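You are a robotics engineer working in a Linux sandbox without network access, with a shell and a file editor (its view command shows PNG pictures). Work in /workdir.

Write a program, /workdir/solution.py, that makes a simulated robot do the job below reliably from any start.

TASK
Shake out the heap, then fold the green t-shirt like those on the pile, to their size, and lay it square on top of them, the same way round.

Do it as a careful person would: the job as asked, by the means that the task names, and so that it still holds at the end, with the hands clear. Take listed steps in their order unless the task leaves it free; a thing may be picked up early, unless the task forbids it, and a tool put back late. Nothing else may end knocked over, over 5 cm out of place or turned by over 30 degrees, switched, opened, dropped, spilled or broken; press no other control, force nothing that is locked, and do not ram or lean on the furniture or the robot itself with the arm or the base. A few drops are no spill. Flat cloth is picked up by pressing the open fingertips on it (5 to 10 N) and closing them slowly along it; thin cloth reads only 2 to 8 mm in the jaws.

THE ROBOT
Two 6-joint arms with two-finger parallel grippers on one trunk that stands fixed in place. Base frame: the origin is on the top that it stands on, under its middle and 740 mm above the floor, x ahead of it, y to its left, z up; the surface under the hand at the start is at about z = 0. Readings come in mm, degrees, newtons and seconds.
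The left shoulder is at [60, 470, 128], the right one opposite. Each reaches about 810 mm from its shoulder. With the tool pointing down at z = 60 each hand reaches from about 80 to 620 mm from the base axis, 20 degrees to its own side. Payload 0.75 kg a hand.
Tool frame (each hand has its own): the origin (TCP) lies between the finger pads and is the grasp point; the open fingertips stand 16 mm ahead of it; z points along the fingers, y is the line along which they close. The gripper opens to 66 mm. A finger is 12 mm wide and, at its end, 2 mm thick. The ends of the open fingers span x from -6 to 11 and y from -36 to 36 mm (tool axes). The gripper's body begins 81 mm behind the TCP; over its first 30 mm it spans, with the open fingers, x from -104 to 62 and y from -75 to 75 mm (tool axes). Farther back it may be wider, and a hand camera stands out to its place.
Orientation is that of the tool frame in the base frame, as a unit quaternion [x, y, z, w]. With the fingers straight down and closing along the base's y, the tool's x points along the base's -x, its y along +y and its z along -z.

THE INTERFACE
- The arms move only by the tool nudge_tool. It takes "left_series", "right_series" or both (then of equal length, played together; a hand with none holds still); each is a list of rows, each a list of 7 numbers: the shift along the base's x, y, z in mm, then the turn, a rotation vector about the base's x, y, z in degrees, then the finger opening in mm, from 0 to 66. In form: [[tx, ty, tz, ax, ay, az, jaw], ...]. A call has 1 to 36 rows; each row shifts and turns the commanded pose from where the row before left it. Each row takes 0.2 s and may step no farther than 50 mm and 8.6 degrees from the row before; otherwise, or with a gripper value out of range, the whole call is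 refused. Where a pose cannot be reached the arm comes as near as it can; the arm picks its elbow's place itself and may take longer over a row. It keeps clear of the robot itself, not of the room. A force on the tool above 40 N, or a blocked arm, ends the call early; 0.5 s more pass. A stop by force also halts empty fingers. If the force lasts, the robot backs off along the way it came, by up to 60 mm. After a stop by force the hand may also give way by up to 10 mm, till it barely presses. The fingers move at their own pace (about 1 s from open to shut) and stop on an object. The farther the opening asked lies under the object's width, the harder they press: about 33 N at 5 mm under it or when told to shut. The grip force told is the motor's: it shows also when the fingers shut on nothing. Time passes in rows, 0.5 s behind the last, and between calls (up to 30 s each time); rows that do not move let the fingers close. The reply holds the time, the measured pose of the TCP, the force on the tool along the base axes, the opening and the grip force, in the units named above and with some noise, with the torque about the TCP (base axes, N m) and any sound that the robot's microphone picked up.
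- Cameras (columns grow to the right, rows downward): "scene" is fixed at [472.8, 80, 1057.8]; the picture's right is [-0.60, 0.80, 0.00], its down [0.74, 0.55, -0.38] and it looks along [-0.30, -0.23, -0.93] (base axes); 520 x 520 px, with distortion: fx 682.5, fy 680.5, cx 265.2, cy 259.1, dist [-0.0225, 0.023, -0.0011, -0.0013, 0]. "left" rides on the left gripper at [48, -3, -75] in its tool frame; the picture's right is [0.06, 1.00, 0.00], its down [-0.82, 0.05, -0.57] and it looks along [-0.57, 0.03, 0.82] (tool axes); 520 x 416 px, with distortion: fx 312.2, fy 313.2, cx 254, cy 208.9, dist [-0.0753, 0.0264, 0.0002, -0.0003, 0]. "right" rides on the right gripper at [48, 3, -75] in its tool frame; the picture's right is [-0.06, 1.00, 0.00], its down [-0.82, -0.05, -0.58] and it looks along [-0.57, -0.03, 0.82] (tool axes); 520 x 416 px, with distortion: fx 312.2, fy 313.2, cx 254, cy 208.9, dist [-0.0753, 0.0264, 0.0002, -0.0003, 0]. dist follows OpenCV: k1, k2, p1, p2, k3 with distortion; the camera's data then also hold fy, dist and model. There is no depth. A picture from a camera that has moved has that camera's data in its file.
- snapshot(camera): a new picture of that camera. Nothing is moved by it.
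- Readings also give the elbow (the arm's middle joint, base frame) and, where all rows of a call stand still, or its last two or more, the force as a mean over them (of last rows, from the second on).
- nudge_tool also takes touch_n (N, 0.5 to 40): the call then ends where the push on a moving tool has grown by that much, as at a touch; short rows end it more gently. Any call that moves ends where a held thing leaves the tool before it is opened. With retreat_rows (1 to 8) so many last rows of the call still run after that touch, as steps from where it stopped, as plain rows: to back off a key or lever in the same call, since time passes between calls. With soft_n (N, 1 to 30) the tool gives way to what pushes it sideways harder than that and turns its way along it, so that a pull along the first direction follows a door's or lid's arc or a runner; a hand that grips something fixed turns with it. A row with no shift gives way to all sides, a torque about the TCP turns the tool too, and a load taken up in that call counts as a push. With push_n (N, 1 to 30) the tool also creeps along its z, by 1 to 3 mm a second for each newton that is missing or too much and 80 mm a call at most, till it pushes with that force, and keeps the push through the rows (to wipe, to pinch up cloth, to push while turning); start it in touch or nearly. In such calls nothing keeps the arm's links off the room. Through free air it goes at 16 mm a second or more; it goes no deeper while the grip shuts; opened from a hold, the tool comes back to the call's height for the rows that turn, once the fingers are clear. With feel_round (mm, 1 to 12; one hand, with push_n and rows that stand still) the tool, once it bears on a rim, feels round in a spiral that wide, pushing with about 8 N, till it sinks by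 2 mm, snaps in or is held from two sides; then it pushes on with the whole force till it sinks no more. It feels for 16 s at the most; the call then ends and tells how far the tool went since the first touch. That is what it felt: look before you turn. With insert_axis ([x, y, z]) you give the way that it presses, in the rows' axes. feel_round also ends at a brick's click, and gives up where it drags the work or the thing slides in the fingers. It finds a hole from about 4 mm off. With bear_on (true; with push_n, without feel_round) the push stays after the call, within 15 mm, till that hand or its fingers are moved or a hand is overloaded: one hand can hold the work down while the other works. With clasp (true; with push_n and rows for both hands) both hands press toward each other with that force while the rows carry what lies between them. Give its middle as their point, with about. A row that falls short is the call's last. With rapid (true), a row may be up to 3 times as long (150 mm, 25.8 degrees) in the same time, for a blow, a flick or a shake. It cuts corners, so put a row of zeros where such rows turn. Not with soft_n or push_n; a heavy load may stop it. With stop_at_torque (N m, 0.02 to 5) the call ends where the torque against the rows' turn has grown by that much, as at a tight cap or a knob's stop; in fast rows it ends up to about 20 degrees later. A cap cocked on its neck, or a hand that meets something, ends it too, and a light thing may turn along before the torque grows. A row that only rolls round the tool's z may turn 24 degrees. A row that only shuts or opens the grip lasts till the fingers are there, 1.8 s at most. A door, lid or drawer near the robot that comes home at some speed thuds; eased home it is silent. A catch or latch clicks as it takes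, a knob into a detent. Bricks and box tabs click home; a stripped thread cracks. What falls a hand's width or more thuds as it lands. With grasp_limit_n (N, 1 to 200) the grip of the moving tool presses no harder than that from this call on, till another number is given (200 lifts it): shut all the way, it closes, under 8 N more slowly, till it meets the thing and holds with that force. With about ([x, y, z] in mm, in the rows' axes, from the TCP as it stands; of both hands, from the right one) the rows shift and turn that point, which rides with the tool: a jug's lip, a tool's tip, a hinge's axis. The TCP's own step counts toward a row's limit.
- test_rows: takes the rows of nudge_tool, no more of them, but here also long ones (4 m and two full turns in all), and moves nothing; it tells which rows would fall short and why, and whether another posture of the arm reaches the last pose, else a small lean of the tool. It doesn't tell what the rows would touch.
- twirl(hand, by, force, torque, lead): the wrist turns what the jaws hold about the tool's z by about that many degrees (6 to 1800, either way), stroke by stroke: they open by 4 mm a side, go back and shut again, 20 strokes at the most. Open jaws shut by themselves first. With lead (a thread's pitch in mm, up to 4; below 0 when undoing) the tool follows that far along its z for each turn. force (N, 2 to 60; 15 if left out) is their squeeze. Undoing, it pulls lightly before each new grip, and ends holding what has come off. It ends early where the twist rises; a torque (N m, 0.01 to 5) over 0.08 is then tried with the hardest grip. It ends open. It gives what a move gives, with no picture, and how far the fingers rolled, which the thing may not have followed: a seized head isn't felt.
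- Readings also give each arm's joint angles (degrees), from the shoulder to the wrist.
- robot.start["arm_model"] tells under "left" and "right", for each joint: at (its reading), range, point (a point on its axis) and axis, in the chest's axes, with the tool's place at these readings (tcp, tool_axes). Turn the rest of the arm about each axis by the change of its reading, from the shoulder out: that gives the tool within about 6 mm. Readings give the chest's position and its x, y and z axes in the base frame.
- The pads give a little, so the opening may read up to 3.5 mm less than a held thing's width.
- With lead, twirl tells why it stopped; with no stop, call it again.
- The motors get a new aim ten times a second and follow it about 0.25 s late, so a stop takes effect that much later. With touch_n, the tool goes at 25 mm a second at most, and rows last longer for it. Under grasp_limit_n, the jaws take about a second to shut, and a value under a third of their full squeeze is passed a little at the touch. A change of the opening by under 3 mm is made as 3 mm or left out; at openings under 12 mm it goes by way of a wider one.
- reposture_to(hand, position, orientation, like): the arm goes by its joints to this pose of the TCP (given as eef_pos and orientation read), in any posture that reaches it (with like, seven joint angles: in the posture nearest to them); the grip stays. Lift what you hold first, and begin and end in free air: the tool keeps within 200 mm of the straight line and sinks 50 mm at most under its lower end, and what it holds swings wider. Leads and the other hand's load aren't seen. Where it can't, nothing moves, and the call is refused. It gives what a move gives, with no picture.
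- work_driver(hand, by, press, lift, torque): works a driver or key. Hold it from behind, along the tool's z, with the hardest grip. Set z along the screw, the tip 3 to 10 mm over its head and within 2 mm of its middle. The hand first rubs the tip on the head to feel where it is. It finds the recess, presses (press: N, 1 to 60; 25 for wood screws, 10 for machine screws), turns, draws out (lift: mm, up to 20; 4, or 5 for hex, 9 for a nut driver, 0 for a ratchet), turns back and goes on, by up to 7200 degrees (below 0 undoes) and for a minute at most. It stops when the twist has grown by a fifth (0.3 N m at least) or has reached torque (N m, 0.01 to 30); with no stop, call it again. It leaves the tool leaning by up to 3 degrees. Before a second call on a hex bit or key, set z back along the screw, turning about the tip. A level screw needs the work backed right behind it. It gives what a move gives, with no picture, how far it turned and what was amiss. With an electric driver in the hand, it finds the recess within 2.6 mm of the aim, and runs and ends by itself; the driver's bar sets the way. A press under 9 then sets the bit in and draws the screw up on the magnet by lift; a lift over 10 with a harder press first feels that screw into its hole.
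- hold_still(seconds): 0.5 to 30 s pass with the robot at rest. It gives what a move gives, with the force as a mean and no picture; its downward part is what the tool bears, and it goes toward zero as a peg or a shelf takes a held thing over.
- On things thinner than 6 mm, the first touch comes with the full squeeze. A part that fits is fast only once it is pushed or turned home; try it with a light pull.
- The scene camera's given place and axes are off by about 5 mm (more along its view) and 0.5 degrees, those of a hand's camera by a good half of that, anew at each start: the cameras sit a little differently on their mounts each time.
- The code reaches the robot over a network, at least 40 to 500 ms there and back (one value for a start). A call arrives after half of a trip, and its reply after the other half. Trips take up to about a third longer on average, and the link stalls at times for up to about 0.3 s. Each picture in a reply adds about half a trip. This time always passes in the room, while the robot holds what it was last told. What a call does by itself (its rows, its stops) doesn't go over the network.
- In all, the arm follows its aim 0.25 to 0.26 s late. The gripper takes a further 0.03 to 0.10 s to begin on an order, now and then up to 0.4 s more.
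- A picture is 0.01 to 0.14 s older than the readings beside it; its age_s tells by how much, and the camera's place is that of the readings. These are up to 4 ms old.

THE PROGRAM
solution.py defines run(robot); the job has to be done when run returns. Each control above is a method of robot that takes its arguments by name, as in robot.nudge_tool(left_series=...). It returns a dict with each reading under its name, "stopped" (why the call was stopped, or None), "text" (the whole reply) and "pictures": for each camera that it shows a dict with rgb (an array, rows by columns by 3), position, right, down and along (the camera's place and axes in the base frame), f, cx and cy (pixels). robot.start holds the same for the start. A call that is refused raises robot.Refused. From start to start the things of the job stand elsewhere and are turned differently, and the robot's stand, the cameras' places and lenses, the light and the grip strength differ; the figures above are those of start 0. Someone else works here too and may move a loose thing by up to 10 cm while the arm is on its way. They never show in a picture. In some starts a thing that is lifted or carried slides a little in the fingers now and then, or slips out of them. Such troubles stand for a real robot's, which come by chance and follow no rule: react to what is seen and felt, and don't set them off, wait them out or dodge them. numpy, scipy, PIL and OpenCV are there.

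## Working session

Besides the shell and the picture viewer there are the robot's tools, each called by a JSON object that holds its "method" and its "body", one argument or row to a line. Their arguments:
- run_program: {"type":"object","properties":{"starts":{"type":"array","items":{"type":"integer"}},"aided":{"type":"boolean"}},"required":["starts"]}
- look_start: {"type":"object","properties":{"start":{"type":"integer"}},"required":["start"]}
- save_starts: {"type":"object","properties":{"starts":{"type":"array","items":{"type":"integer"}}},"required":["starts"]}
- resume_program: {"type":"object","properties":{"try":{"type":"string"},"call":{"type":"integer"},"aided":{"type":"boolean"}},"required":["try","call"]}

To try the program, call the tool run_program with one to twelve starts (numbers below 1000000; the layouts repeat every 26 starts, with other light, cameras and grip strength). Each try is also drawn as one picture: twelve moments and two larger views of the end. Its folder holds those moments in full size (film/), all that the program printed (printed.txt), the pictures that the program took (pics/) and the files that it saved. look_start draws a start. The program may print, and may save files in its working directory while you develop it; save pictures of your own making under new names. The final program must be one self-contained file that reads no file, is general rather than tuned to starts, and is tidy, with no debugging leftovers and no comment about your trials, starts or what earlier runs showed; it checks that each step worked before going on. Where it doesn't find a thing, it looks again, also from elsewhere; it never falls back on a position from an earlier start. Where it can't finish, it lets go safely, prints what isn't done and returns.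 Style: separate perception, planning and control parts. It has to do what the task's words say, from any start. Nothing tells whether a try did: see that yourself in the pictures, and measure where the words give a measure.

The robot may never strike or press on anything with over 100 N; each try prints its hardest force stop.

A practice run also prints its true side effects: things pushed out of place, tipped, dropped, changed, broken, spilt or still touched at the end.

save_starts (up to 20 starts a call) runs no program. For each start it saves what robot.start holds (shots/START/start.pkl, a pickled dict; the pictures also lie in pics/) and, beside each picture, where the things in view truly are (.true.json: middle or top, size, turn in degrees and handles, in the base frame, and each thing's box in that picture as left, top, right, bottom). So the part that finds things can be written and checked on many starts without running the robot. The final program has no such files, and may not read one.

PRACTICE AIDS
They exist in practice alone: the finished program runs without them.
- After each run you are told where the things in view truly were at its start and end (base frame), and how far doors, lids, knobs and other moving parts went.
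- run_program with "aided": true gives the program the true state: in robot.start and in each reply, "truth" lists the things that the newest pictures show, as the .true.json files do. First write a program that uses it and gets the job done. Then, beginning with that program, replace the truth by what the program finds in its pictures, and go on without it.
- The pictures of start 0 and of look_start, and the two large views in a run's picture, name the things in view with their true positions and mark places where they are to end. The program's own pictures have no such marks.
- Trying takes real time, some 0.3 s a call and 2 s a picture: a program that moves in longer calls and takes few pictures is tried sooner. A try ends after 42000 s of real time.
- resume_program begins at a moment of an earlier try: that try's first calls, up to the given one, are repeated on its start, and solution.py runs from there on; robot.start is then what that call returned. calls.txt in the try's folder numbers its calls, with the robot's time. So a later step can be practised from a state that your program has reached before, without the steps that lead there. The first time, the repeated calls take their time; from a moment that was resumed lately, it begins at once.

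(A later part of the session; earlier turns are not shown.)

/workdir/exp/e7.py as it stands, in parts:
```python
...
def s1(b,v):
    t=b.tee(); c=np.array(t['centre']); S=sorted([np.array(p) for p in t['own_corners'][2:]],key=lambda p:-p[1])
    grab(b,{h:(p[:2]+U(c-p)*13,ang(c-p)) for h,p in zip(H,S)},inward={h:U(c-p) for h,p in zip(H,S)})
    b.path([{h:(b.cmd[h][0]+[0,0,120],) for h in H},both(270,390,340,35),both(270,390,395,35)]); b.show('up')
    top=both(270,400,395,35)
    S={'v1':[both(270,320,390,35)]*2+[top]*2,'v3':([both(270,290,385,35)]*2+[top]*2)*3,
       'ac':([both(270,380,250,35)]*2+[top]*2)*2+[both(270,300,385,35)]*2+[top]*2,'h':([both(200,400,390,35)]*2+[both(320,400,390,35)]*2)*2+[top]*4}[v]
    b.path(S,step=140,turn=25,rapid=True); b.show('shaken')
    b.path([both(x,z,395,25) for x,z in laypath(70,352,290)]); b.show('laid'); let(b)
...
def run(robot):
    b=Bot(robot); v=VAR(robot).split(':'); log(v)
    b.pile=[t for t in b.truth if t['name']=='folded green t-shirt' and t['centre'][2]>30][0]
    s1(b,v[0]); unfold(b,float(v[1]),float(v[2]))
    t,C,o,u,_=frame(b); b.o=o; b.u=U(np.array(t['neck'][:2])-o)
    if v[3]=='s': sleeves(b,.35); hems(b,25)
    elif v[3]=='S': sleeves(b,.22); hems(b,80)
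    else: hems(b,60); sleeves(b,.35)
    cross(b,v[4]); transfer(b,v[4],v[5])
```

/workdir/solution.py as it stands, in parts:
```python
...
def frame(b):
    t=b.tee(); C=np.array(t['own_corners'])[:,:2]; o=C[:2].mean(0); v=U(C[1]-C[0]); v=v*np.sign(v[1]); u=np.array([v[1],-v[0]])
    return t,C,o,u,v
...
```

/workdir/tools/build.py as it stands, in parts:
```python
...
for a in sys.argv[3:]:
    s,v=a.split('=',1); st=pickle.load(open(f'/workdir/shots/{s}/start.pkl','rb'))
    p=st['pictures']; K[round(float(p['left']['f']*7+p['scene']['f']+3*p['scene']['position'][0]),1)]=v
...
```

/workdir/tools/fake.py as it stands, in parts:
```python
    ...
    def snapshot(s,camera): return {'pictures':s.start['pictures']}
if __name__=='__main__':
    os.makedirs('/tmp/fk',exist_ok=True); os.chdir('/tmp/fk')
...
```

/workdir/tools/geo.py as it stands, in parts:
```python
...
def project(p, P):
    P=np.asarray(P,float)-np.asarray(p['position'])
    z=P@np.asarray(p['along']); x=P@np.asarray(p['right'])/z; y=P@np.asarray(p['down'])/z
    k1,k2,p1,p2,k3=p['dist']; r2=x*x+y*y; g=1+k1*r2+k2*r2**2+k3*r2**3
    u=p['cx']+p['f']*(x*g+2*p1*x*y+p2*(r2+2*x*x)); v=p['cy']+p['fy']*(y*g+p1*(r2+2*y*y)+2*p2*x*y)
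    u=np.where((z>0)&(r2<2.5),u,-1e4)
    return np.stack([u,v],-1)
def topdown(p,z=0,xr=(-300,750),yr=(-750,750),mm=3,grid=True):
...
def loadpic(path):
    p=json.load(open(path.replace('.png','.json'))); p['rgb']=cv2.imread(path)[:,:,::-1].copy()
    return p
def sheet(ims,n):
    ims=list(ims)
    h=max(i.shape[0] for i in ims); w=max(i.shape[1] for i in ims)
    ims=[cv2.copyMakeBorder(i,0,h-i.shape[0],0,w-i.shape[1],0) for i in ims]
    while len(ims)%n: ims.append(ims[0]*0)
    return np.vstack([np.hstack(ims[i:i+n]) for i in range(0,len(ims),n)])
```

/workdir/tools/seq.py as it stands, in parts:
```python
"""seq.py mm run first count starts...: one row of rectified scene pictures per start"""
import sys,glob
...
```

View /workdir/view/a.png

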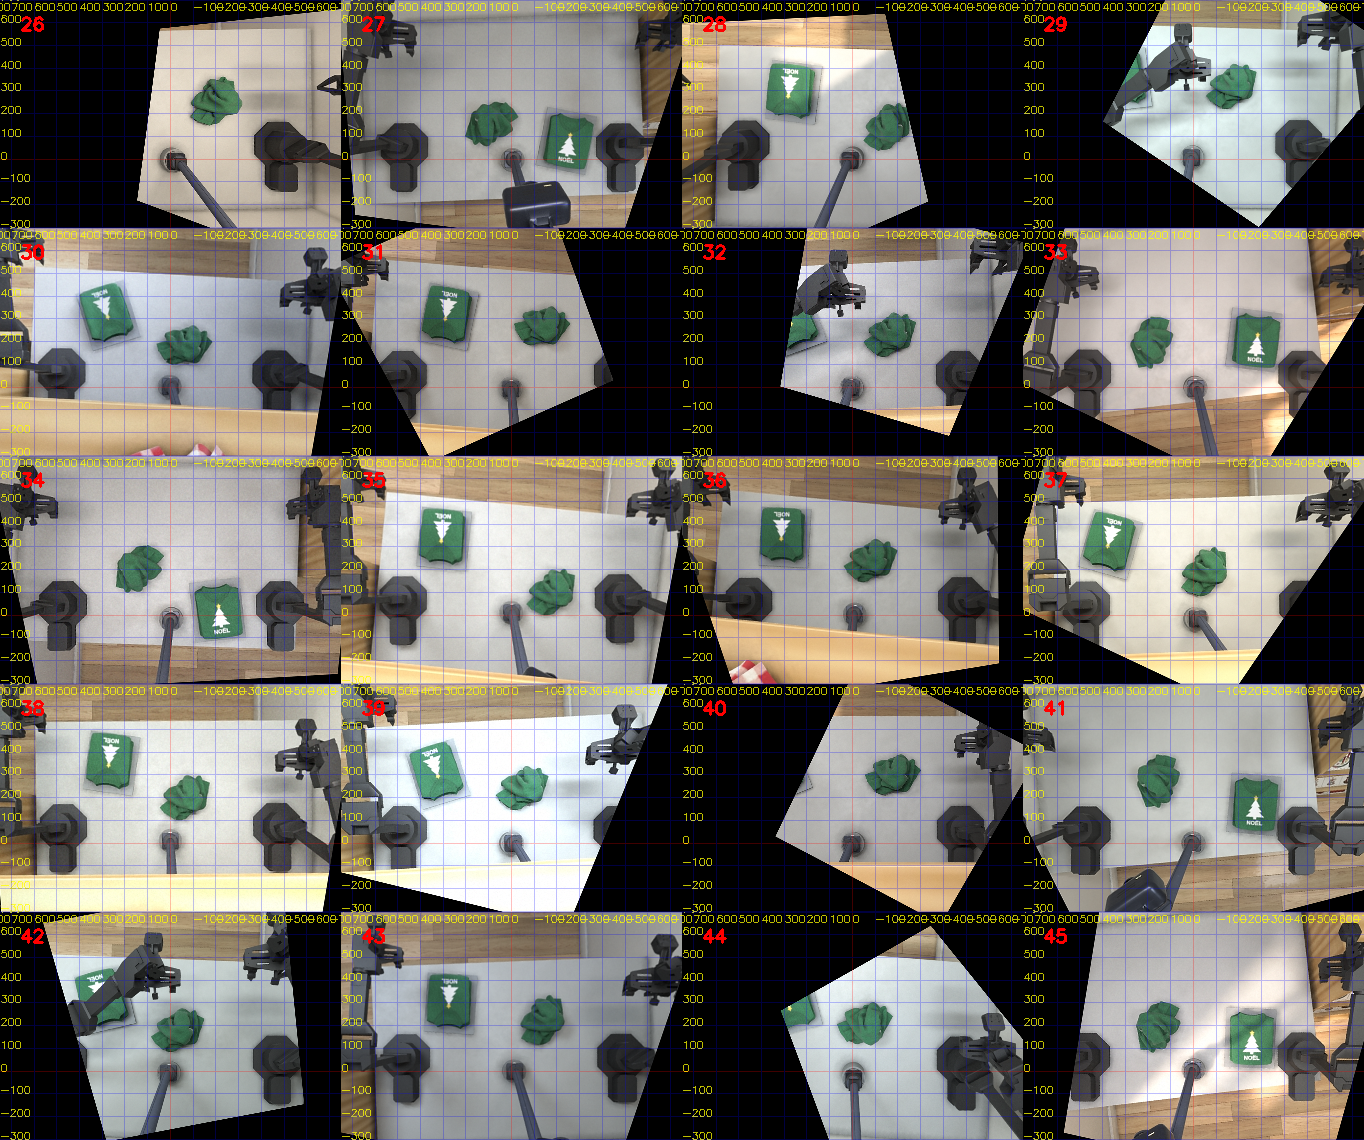

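View /workdir/runs/011_start10/film.png

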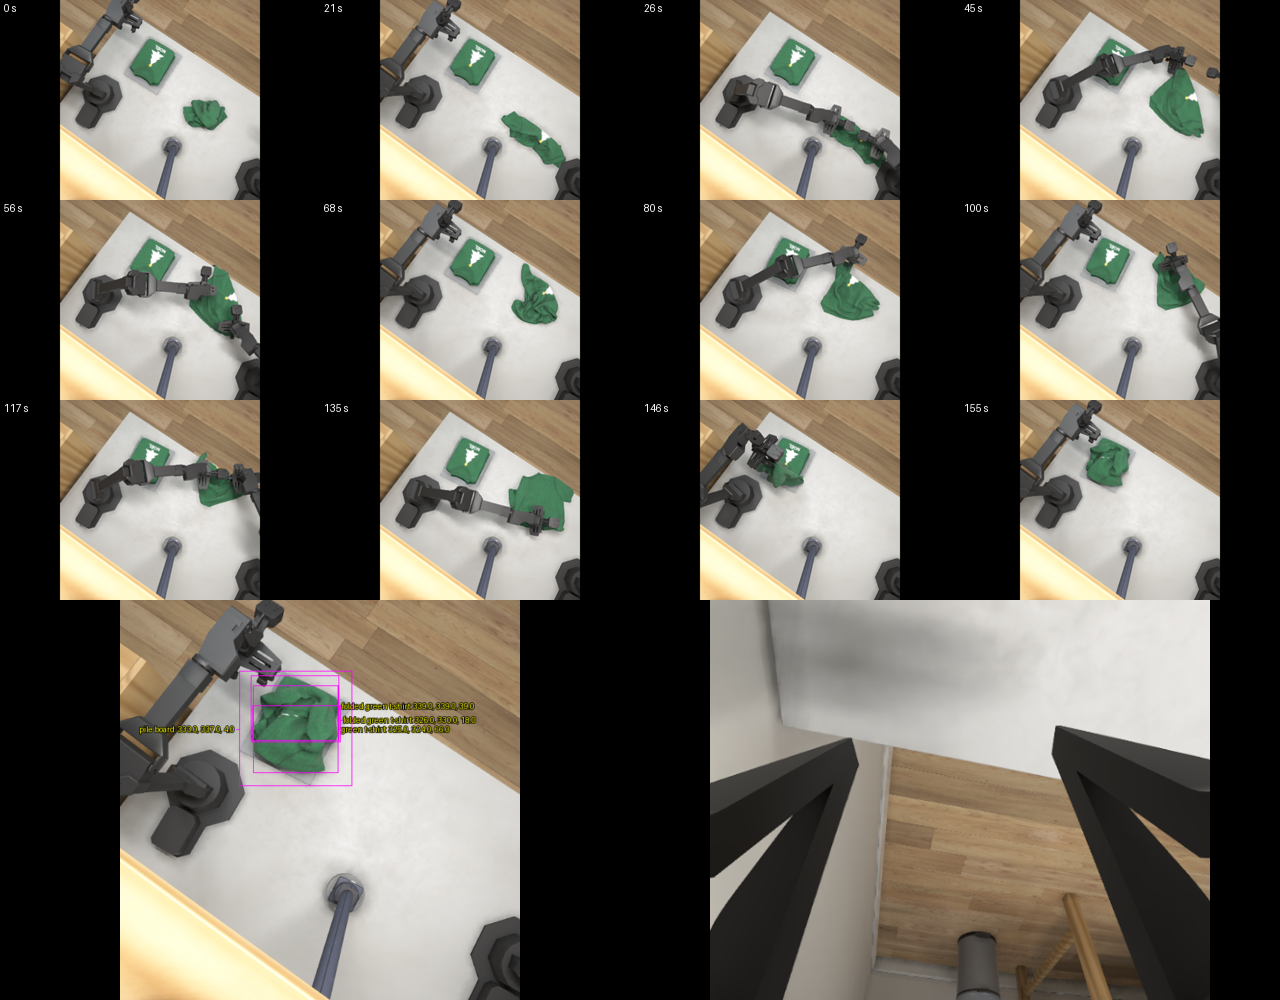

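```bash
cd /workdir
cd tools; python - <<'E'
import pickle,numpy as np,cv2,json
from geo import *
st=pickle.load(open('/workdir/shots/0/start.pkl','rb')); m=st['arm_model']['right']; print(json.dumps(m)[:1500])
ims=[]
for s in (0,5,11,13,20,22,7,8,4,18):
    p=pickle.load(open(f'/workdir/shots/{s}/start.pkl','rb'))['pictures']['scene']; t=[t for t in json.load(open(f'/workdir/shots/{s}/pics/000_scene.true.json'))['things'] if t['name']=='green t-shirt'][0]
    x,y=t['centre'][:2]; im=topdown(p,xr=(x-150,x+150),yr=(y-150,y+150),mm=1,grid=False)
    for i,c in enumerate(t['own_corners']+[t['neck']]): cv2.circle(im,(int(y+150-c[1]),int(x+150-c[0])),3,[(255,0,0),(255,0,0),(0,0,255),(0,0,255),(0,255,255)][i],-1)
    cv2.putText(im,str(s),(3,16),0,.6,(0,0,255),2); ims.append(im)
cv2.imwrite('../view/a.png',sheet(ims,5))
E
ls ../runs/00[4-8]*/pics/*left.png | grep -v 000_ | head -20
```

```text
{"at": [35.59, -15.7, 0.0, 90.26, -0.07, 106.47, 35.4], "range": [[-175.0, 175.0], [-104.0, 70.0], [0.0, 0.0], [2.0, 178.0], [-175.0, 175.0], [-105.0, 126.0], [-175.0, 175.0]], "point": [[60.0, -470.0, -48.0], [60.0, -470.0, 0.0], [60.0, -470.0, 0.0], [40.6, -483.9, 305.0], [197.4, -371.7, 358.2], [275.8, -315.6, 384.8], [274.3, -316.8, 280.1]], "axis": [[0.0, 0.0, 1.0], [-0.5819, 0.8132, 0.0], [0.0, 0.0, 0.0], [-0.5819, 0.8132, 0.0], [0.7839, 0.5609, 0.2663], [-0.5817, 0.8134, -0.0012], [-0.0139, -0.0115, -0.9998]], "slides": [false, false, false, false, false, false, false], "tcp": [273.0, -317.9, 185.1], "tool_axes": [[-0.9999, -0.0021, 0.0132], [-0.0023, 0.9999, -0.0114], [-0.0132, -0.0115, -0.9998]]}
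../runs/004_start25/pics/003_left.png
../runs/004_start25/pics/014_left.png
../runs/005_start17/pics/015_left.png
../runs/005_start25/pics/015_left.png
../runs/005_start7/pics/002_left.png
../runs/005_start7/pics/004_left.png
../runs/005_start7/pics/008_left.png
../runs/005_start7/pics/011_left.png
../runs/006_start1/pics/010_left.png
../runs/006_start17/pics/011_left.png
../runs/006_start18/pics/010_left.png
../runs/006_start25/pics/010_left.png
../runs/006_start4/pics/011_left.png
../runs/006_start6/pics/010_left.png
../runs/007_start17/pics/011_left.png
../runs/007_start4/pics/011_left.png
../runs/007_start6/pics/011_left.png
../runs/007_start7/pics/011_left.png
```

View /workdir/view/a.png

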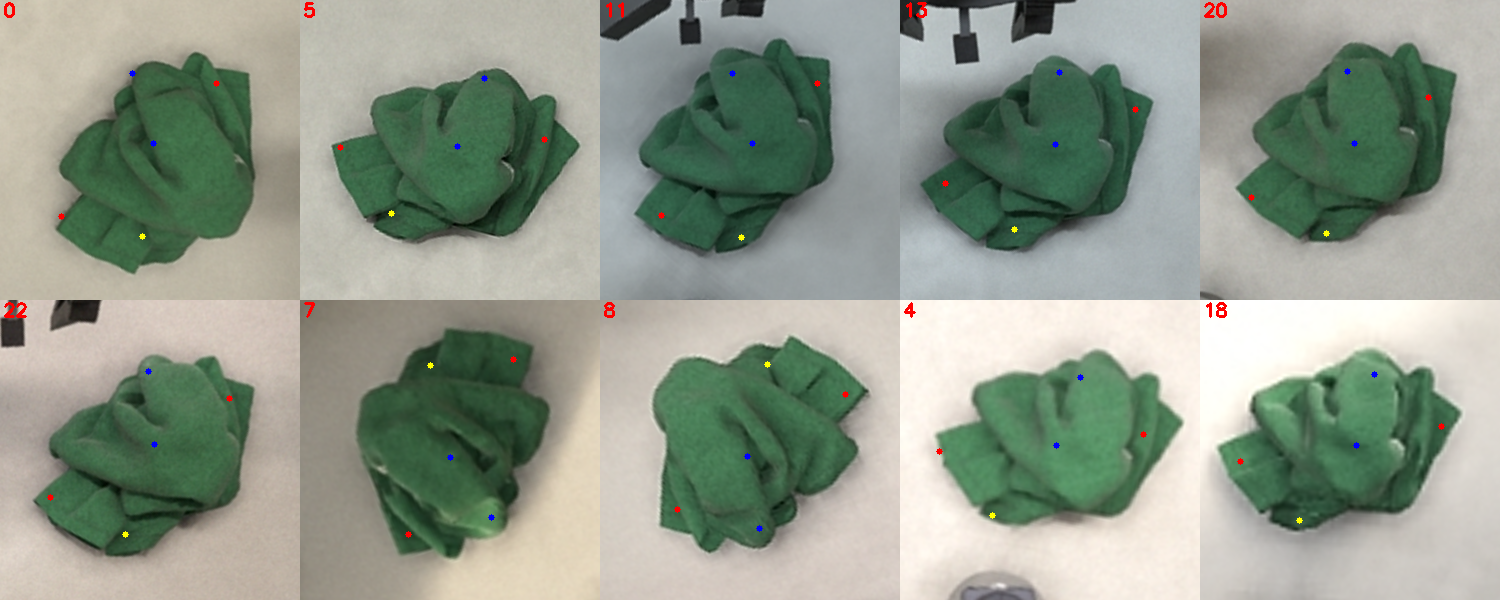

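```bash
mkdir -p /workdir/src && cd /workdir
cat > src/a_base.py <<'E'
"""Shakes out a t-shirt, folds it like those on the pile and lays it on top of them.

Lengths are in mm and angles in degrees, in the robot's base frame.
"""
import itertools
from dataclasses import dataclass

import cv2
import numpy as np
from scipy.ndimage import map_coordinates
from scipy.optimize import least_squares, minimize
from scipy.spatial.transform import Rotation

HANDS = ("left", "right")
SIDE = {"left": 1, "right": -1}

# The flat shirt, as (distance from the hem, distance from the centre line).
HEM_CORNER = (0, 157)
ARMPIT = (260, 160)
SLEEVE_TIP = (317, 235)
COLLAR_TIP = (430, 55)
HALF_PATTERN = [HEM_CORNER, ARMPIT, (257, 188), SLEEVE_TIP, (388, 125), (410, 80), COLLAR_TIP, (419, 25)]
PATTERN = np.array(HALF_PATTERN + [(a, -b) for a, b in HALF_PATTERN[::-1]], float)
STAR = (345, 0)
PILE_TOP = 50.0


class Setback(Exception):
    """A step did not work; the job goes on from a new look."""


class GiveUp(Exception):
    """The job cannot be finished."""


# ----------------------------------------------------------------------------- geometry

def norm(v):
    return np.linalg.norm(v, axis=-1)


def unit(v):
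    return np.asarray(v, float) / max(norm(v), 1e-9)


def direction(angle):
    return np.stack([np.cos(np.radians(angle)), np.sin(np.radians(angle))], -1)


def heading(v):
    return np.degrees(np.arctan2(v[1], v[0]))


def wrap(angle):
    return (angle + 180) % 360 - 180


def at(xy, z):
    """Points on the table's plan, given a height."""
    xy = np.asarray(xy, float)[..., :2]
    return np.concatenate([xy, np.broadcast_to(z, xy.shape[:-1])[..., None]], -1)


class Frame:
    """Plane coordinates: along an axis, and to the left of it."""

    def __init__(self, origin, angle):
        self.origin, self.angle = np.asarray(origin, float), float(angle)
        self.along, self.across = self.axes = direction(np.array([angle, angle + 90]))

    def world(self, local):
        return self.origin + np.asarray(local, float) @ self.axes

    def local(self, world):
        return (np.asarray(world, float) - self.origin) @ self.axes.T


E
cat > src/b_see.py <<'E'
# ----------------------------------------------------------------------------- perception

CELL = 2.0
MAP_CORNER = np.array([-160.0, -560.0])
MAP_POINTS = MAP_CORNER + CELL * np.stack(np.meshgrid(np.arange(400), np.arange(560)), -1)


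def disc(radius):
    size = 2 * int(round(radius / CELL)) + 1
    return cv2.getStructuringElement(cv2.MORPH_ELLIPSE, (size, size))


def grow(mask, radius):
    """Widens a map region, or shrinks it for a negative radius."""
    operation = cv2.dilate if radius > 0 else cv2.erode
    return operation(mask.astype(np.uint8), disc(abs(radius))) > 0


def area(mask):
    return mask.sum() * CELL ** 2


def regions(mask, least):
    """The connected parts of a map region that have at least this area, largest first."""
    _, labels, stats, _ = cv2.connectedComponentsWithStats(mask.astype(np.uint8))
    sizes = stats[1:, cv2.CC_STAT_AREA] * CELL ** 2
    return [labels == i + 1 for i in np.argsort(-sizes) if sizes[i] >= least]


def outline_of(mask):
    contours, _ = cv2.findContours(mask.astype(np.uint8), cv2.RETR_EXTERNAL, cv2.CHAIN_APPROX_NONE)
    return MAP_CORNER + CELL * max(contours, key=cv2.contourArea)[:, 0]


def region_of(polygon):
    mask = np.zeros(MAP_POINTS.shape[:2], np.uint8)
    cv2.fillPoly(mask, [np.round((polygon - MAP_CORNER) / CELL).astype(np.int32)], 1)
    return mask > 0


def sample(layer, points):
    cells = (np.asarray(points, float).reshape(-1, 2) - MAP_CORNER) / CELL
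    return map_coordinates(layer.astype(np.float32, copy=False), cells.T[::-1], order=1, mode="nearest")


def is_green(rgb):
    r, g, b = np.moveaxis(rgb.astype(np.float32), -1, 0)
    rest = (r + b) / 2
    return ((g - rest) > 0.11 * (g + rest + 15)) & (g > r)


def yellowness(rgb):
    r, g, b = np.moveaxis(rgb.astype(np.float32), -1, 0)
    return (np.minimum(r, g) - b) / (r + g + b + 30)


def behind_fingers(u, v):
    """Whether the open fingers hide these normalised points of a hand camera's picture."""
    return (v > -0.29 + 0.28 * (abs(u) - 0.3)) & (abs(u) > 0.26 + 0.26 * (v + 0.25))


class Camera:
    """A picture and where it was taken from."""

    def __init__(self, picture, on_hand):
        self.rgb, self.on_hand = np.asarray(picture["rgb"]), on_hand
        self.position = np.array(picture["position"], float)
        self.axes = np.array([picture[k] for k in ("right", "down", "along")], float)
        self.focal = np.array([picture["f"], picture.get("fy", picture["f"])], float)
        self.centre = np.array([picture["cx"], picture["cy"]], float)
        self.distortion = np.array(picture.get("dist", [0] * 5), float)

    def top_view(self, height):
        """The picture laid on the map at this height, and which cells it shows."""
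        local = (at(MAP_POINTS, height) - self.position) @ self.axes.T
        depth = np.maximum(local[..., 2], 1e-3)
        u, v = np.clip(local[..., 0] / depth, -2, 2), np.clip(local[..., 1] / depth, -2, 2)
        k1, k2, p1, p2, k3 = self.distortion
        r2 = u * u + v * v
        gain = 1 + r2 * (k1 + r2 * (k2 + r2 * k3))
        bent = np.stack([u * gain + 2 * p1 * u * v + p2 * (r2 + 2 * u * u),
                         v * gain + 2 * p2 * u * v + p1 * (r2 + 2 * v * v)], -1)
        pixels = (self.centre + self.focal * bent).astype(np.float32)
        shown = ((pixels > 1) & (pixels < np.array(self.rgb.shape[1::-1]) - 2)).all(-1) & (r2 < 2)
        if self.on_hand:
            shown &= ~behind_fingers(u, v) & (norm(MAP_POINTS - self.position[:2]) < 2 * (self.position[2] - height))
        return cv2.remap(self.rgb, pixels, None, cv2.INTER_LINEAR), shown

    def cloth_edge_rays(self):
        """Directions to the points where green cloth borders on something light."""
        rgb = cv2.GaussianBlur(self.rgb, (0, 0), 1.2)
        green = cv2.morphologyEx(is_green(rgb).astype(np.uint8), cv2.MORPH_OPEN, np.ones((3, 3)))
        if green.sum() < 300:
            return np.zeros((0, 3))
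        light = rgb.mean(-1)
        dull = (green == 0) & (light < 1.05 * np.median(light[green > 0]))
        dull = cv2.morphologyEx(dull.astype(np.uint8), cv2.MORPH_OPEN, np.ones((7, 7)))
        edge = (green > cv2.erode(green, np.ones((3, 3)))) & (cv2.dilate(dull, np.ones((11, 11))) == 0)
        pixels = np.argwhere(edge)[::3, ::-1].astype(float)
        if not len(pixels):
            return np.zeros((0, 3))
        matrix = np.array([[self.focal[0], 0, self.centre[0]], [0, self.focal[1], self.centre[1]], [0, 0, 1]])
        flat = cv2.undistortPoints(pixels[:, None], matrix, self.distortion)[:, 0]
        return at(flat[~behind_fingers(*flat.T)], 1.0) @ self.axes


class TopView:
    """What pictures show of one level, on the map."""

    def __init__(self, camera, height=2.0):
        self.height = height
        self.rgb, shown = camera.top_view(height)
        self.green = grow(grow(is_green(self.rgb) & shown, -2), 2)
        light = self.rgb.mean(-1)
        bare = shown & ~self.green
        self.table_light = np.percentile(light[bare], 60) if bare.any() else 255.0
        self.seen = shown & ~grow(grow(bare & (light < 0.42 * self.table_light), -4), 6)

    def fill_from(self, other):
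        new = other.seen & ~grow(self.seen, -6)
        self.rgb[new], self.green[new] = other.rgb[new], other.green[new]
        self.seen |= new

    def edge_distance(self):
        """Distance to the edge of the green, negative inside."""
        inside = self.green.astype(np.uint8)
        distance = cv2.distanceTransform(1 - inside, cv2.DIST_L2, 5) - cv2.distanceTransform(inside, cv2.DIST_L2, 5)
        return cv2.GaussianBlur(distance * CELL, (0, 0), 1)


class Cloth:
    """One green thing in a top view: its region, outline and print."""

    def __init__(self, view, green):
        self.view = view
        closed = region_of(outline_of(grow(grow(green, 34), -34)))
        self.print = np.zeros_like(green)
        light = view.rgb.mean(-1)
        for gap in regions(closed & ~green & view.seen, 500):
            rim = grow(gap, 4) & ~gap
            if green[rim].mean() > 0.68 and np.percentile(light[gap], 60) > 0.9 * view.table_light:
                self.print |= gap
        yellow = cv2.GaussianBlur(yellowness(view.rgb), (0, 0), 1.5) * grow(closed, -6)
        self.star = None
        if yellow.max() > 0.1:
            self.star = MAP_POINTS[regions(yellow > 0.7 * yellow.max(), 0)[0]].mean(0)
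        self.outline = outline_of(green | grow(self.print, 2))
        self.mask = region_of(self.outline)
        self.centre = MAP_POINTS[self.mask].mean(0)
        self.hidden = MAP_POINTS[grow(self.mask, 8) & ~self.mask & ~view.seen]

    def extreme(self, towards, near=None, within=np.inf):
        """The point of the outline that lies farthest in a direction, if need be near a place."""
        points = self.outline
        if near is not None:
            distance = norm(points - near)
            points = points[distance <= max(within, distance.min() + 10)]
        reach = points @ towards
        return points[reach > reach.max() - 1.5].mean(0)

    def inward(self, point, radius=36):
        """The direction from a point of the outline into the cloth."""
        nearby = MAP_POINTS[self.mask]
        return unit(nearby[norm(nearby - point) < radius].mean(0) - point)

    def tips(self):
        """The corners of the outline and how sharp they are (0 to 1)."""
        kernel = disc(22).astype(np.float32)
        cover = sample(cv2.filter2D(self.mask.astype(np.float32), -1, kernel / kernel.sum()), self.outline)
        found = []
        for i in np.argsort(cover):
            if cover[i] < 0.47 and all(norm(self.outline[i] - p) > 30 for p, _ in found):
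                found.append((self.outline[i], min(1.0, (0.53 - cover[i]) / 0.25)))
        return found


def register(camera, tip, view, focus):
    """Corrects a hand camera's pose so that the cloth's edges in its picture match the view.

    Returns where the fingertips are on the map less where they are read, and the share of the
    edges near the focus that agree.
    """
    rays = camera.cloth_edge_rays()
    rays = rays[rays[:, 2] < -0.45 * norm(rays)]
    distance, seen = view.edge_distance(), grow(view.seen, -8)

    def pose(change):
        turn = Rotation.from_rotvec(change[3:], degrees=True).as_matrix()
        return tip + change[:3] + turn @ (camera.position - tip), turn

    def ground(change, rays):
        position, turn = pose(change)
        turned = rays @ turn.T
        return (position + turned * ((view.height - position[2]) / turned[:, 2:]))[:, :2]

    points = ground(np.zeros(6), rays)
    scope = max(170.0, camera.position[2])
    usable = (norm(points - focus) < scope) & (sample(seen, points) > 0.5)
    rays, points = rays[usable], points[usable]
    if len(rays) < 12:
        return None, 0.0
    weight = np.exp(-norm(points - focus) / (0.4 * scope)) + 0.05
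    weight *= 60 / weight.sum()
    spread = np.array([14, 14, 5, 3.5, 3.5, 3.5])

    def misfit(change):
        error = sample(distance, ground(change, rays)) / 2.5
        return np.r_[np.sign(error) * np.sqrt(weight * np.log1p(error ** 2)), change / spread]

    shifts = np.array(list(itertools.product(range(-36, 37, 4), repeat=2)), float)
    errors = sample(distance, points + shifts[:, None]).reshape(len(shifts), -1)
    coarse = np.minimum(abs(errors), 14) @ weight + 0.04 * norm(shifts) ** 2
    starts = [np.zeros(6), np.r_[shifts[np.argmin(coarse)], 0, 0, 0, 0]]
    best = min((least_squares(misfit, s + 0.01, x_scale=spread, diff_step=None, max_nfev=40) for s in starts),
               key=lambda result: result.cost).x
    agreement = (abs(sample(distance, ground(best, rays))) < 6) @ weight / weight.sum()
    camera.position, turn = pose(best)
    camera.axes = camera.axes @ turn.T
    return best[:3], agreement


class Lie:
    """How the shirt lies: the flat pattern in a frame, with the part beyond one line folded over."""

    NO_FOLD = 600.0

    def __init__(self, x, y, angle, fold_angle=0.0, fold_at=NO_FOLD, match=0.0):
        self.numbers = np.array([x, y, angle, fold_angle, fold_at], float)
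        self.frame, self.match = Frame((x, y), angle), match
        self.normal, self.fold_at = direction(fold_angle), fold_at

    def beyond(self, points):
        """How far points of the pattern lie beyond the fold."""
        return (np.asarray(points, float) - (215, 0)) @ self.normal - self.fold_at

    def place(self, points):
        """Where points of the pattern lie on the table."""
        return self.frame.world(points - 2 * np.maximum(self.beyond(points), 0)[..., None] * self.normal)

    def layers(self):
        """The outlines of the part that lies flat and of the part that is folded over."""
        depth = self.beyond(PATTERN)
        parts = ([], [])
        for p, q, d, e in zip(PATTERN, np.roll(PATTERN, -1, 0), depth, np.roll(depth, -1)):
            parts[int(d > 0)].append(p)
            if (d > 0) != (e > 0):
                for part in parts:
                    part.append(p + (q - p) * d / (d - e))
        return [self.place(np.array(part)) for part in parts if part]

    def cover(self, corner, cell, shape):
        mask = np.zeros(shape, np.uint8)
        for layer in self.layers():
            cv2.fillPoly(mask, [np.round((layer - corner) / cell * 16).astype(np.int32)], 1, shift=4)
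        return mask > 0


def radial_profile(points, centre):
    """The reach of a region from its centre in each of 72 directions."""
    offset = points - centre
    profile = np.zeros(72)
    np.maximum.at(profile, np.round(heading(offset.T) / 5).astype(int) % 72, norm(offset))
    return profile


class PatternMatcher:
    """Finds the lie of the shirt that explains an outline best."""

    def __init__(self):
        self.folds = [(0.0, Lie.NO_FOLD)] + list(itertools.product(range(0, 360, 15), range(0, 181, 20)))
        centres, profiles = [], []
        for fold in self.folds:
            points = np.argwhere(Lie(0, 0, 0, *fold).cover((-300, -500), 6, (170, 170)))[:, ::-1] * 6 + (-300, -500)
            centres.append(points.mean(0))
            profiles.append(radial_profile(points, centres[-1]))
        self.centres, self.profiles = np.array(centres), np.array(profiles)

    @staticmethod
    def refine(cloth, guess, folded=True):
        cell, corner = 3.0, cloth.centre - 360
        target = np.zeros((240, 240), np.uint8)
        cv2.fillPoly(target, [np.round((cloth.outline - corner) / cell * 16).astype(np.int32)], 1, shift=4)
        target = target > 0

        def overlap(lie):
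            cover = lie.cover(corner, cell, target.shape)
            return np.count_nonzero(cover & target) / np.count_nonzero(cover | target)

        def cost(numbers):
            lie = Lie(*numbers)
            star_error = 0 if cloth.star is None else max(0, norm(lie.place(STAR) - cloth.star) - 30)
            return min(star_error, 120) / 800 - overlap(lie)

        count = 5 if folded else 3
        first = guess.numbers[:count]
        simplex = np.vstack([first, first + np.diag([12, 12, 4, 5, 12][:count])])
        result = minimize(cost, first, method="Nelder-Mead",
                          options=dict(initial_simplex=simplex, xatol=0.5, fatol=3e-4, maxfev=260))
        return Lie(*result.x, match=-result.fun)

    def search(self, cloth):
        """The best lies with one fold, best first, and the best one without."""
        seen = radial_profile(MAP_POINTS[cloth.mask], cloth.centre)
        turns = np.array([np.roll(seen, -k) for k in range(72)])
        error = abs(self.profiles[:, None] - turns).mean(-1)

        def guess(fold, turn):
            origin = cloth.centre - Frame((0, 0), 5 * turn).world(self.centres[fold])
            return Lie(*origin, 5 * turn, *self.folds[fold])

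        guesses = []
        for fold, turn in zip(*np.unravel_index(np.argsort(error, axis=None)[:400], error.shape)):
            lie = guess(fold, turn)
            if len(guesses) < 8 and all(norm(lie.place(PATTERN) - g.place(PATTERN)).mean() > 70 for g in guesses):
                guesses.append(lie)
        folded = sorted((self.refine(cloth, g) for g in guesses), key=lambda lie: -lie.match)
        return folded, self.refine(cloth, guess(0, np.argmin(error[0])), folded=False)


E
cat > tools/tsee.py <<'E'
"""tsee.py N mm glob...: shows segmentation and pattern fit on scene pictures"""
import sys,glob,time
from geo import loadpic,sheet
exec(open('/workdir/src/a_base.py').read()+open('/workdir/src/b_see.py').read())
def show(view,mm,sg=-1,x=(0,580),y=(-420,180)):
    im=np.ascontiguousarray(view.rgb[:,:,::-1]); k=CELL/mm
    im=cv2.resize(im,None,fx=k,fy=k,interpolation=cv2.INTER_CUBIC if k>1 else cv2.INTER_AREA)
    px=lambda p:np.round(((np.array(p)-MAP_CORNER)/CELL+.5)*k-.5).astype(np.int32)
    def fin():
        yy=y if sg<0 else (-y[1],-y[0]); a,b=px((x[0],yy[0])),px((x[1],yy[1]))
        return np.ascontiguousarray(im[a[1]:b[1],a[0]:b[0]].transpose(1,0,2)[::-1,::-1])
    return im,px,fin
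if __name__=='__main__':
    n=int(sys.argv[1]); mm=float(sys.argv[2]); M=PatternMatcher(); ims=[]
    for g in sys.argv[3:]:
      for f in sorted(glob.glob('/workdir/runs/'+g)):
        t=time.time(); st=int(f.split('/')[3].split('start')[1].split('_')[0]); sg=1 if st%26 in(1,7,8,15,19,21) else -1
        v=TopView(Camera(loadpic(f),False)); R=regions(v.green&(MAP_POINTS[...,1]*sg>-135),5000)
        if not R: continue
        c=Cloth(v,R[0]); fo,fl=M.search(c); im,px,fin=show(v,mm,sg); best=fo[0] if fo[0].match>fl.match+.02 else fl
        for L in best.layers(): cv2.polylines(im,[px(L)],True,(0,0,255),1)
        for p,s in c.tips(): cv2.circle(im,tuple(px(p).tolist()),int(1+4*s),(255,0,0),1)
        if c.star is not None: cv2.circle(im,tuple(px(c.star).tolist()),7,(255,0,255),1)
        im=fin(); cv2.putText(im,'%d %s f%.2f o%.2f p%d h%d'%(st,f.split('/')[-1][:3],fo[0].match,fl.match,area(c.print),len(c.hidden)),(3,12),0,.42,(0,0,160),1); ims.append(im)
        print(st,f.split('/')[-1][:3],np.round(best.numbers).astype(int),'star',None if c.star is None else np.round(best.frame.local(c.star)-best.frame.local(best.place(STAR))),'%.1fs'%(time.time()-t))
    cv2.imwrite('/workdir/view/a.png',sheet(ims,n))
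E
cd tools; python tsee.py 6 2.3 '011_start*/pics/01[456]_scene.png' '011_start*/pics/02[78]_scene.png' '011_start4/pics/033_scene.png' '011_start*/pics/04[01]_scene.png' '010_start1[0-6]/pics/03[012]_scene.png'
```

```text
10 014 [270   4 252  89  -1] star [-83. -56.] 0.4s
12 016 [  78 -160    4   -3   71] star [ 20. -10.] 0.4s
14 015 [  72 -139    2   -2   69] star [ 9. -4.] 0.4s
16 015 [ 114 -143    0   -3   50] star [16. -9.] 0.4s
18 016 [  94 -158    6  353   60] star [ 13. -26.] 0.4s
20 015 [ 109 -188    1  358   62] star [ 19. -23.] 0.4s
22 016 [  86 -145    5    0   70] star [-5. -3.] 0.4s
24 016 [ 111 -167    2  356   47] star [ 18. -24.] 0.4s
25 015 [ 130 -171   12   -3   47] star [ 16. -20.] 0.4s
3 015 [ 118 -155    8   -1   49] star [ 21. -14.] 0.4s
4 015 [  84 -167    1    0   69] star [8. 2.] 0.4s
6 016 [  97 -133  359   -3   58] star [ 11. -13.] 0.4s
14 027 [  74 -142    4  356   64] star [ 17. -17.] 0.4s
18 028 [  97 -167    8  348   67] star [ 12. -27.] 0.4s
24 028 [ 172 -226   13    6   85] star None 0.3s
25 027 [ 168 -188   14  346  164] star None 0.3s
6 028 [ 130 -147    3    0  600] star None 0.3s
4 033 [ 113 -182    4  316  179] star None 0.3s
12 041 [ 118 -187   11  372  126] star None 0.3s
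16 040 [ 139 -119  355  336  114] star None 0.4s
22 041 [ 111 -132    2  335  110] star [-6.  1.] 0.4s
3 041 [ 126 -151    6  333  110] star [-1.  7.] 0.4s
10 031 [  58 -138    0  270    0] star None 0.3s
11 030 [408 202 195 270   1] star None 0.3s
12 032 [291 139 261 253 152] star None 0.3s
14 032 [279 120 270  92 122] star None 0.3s
16 030 [421 -67 191 345  44] star None 0.3s
```

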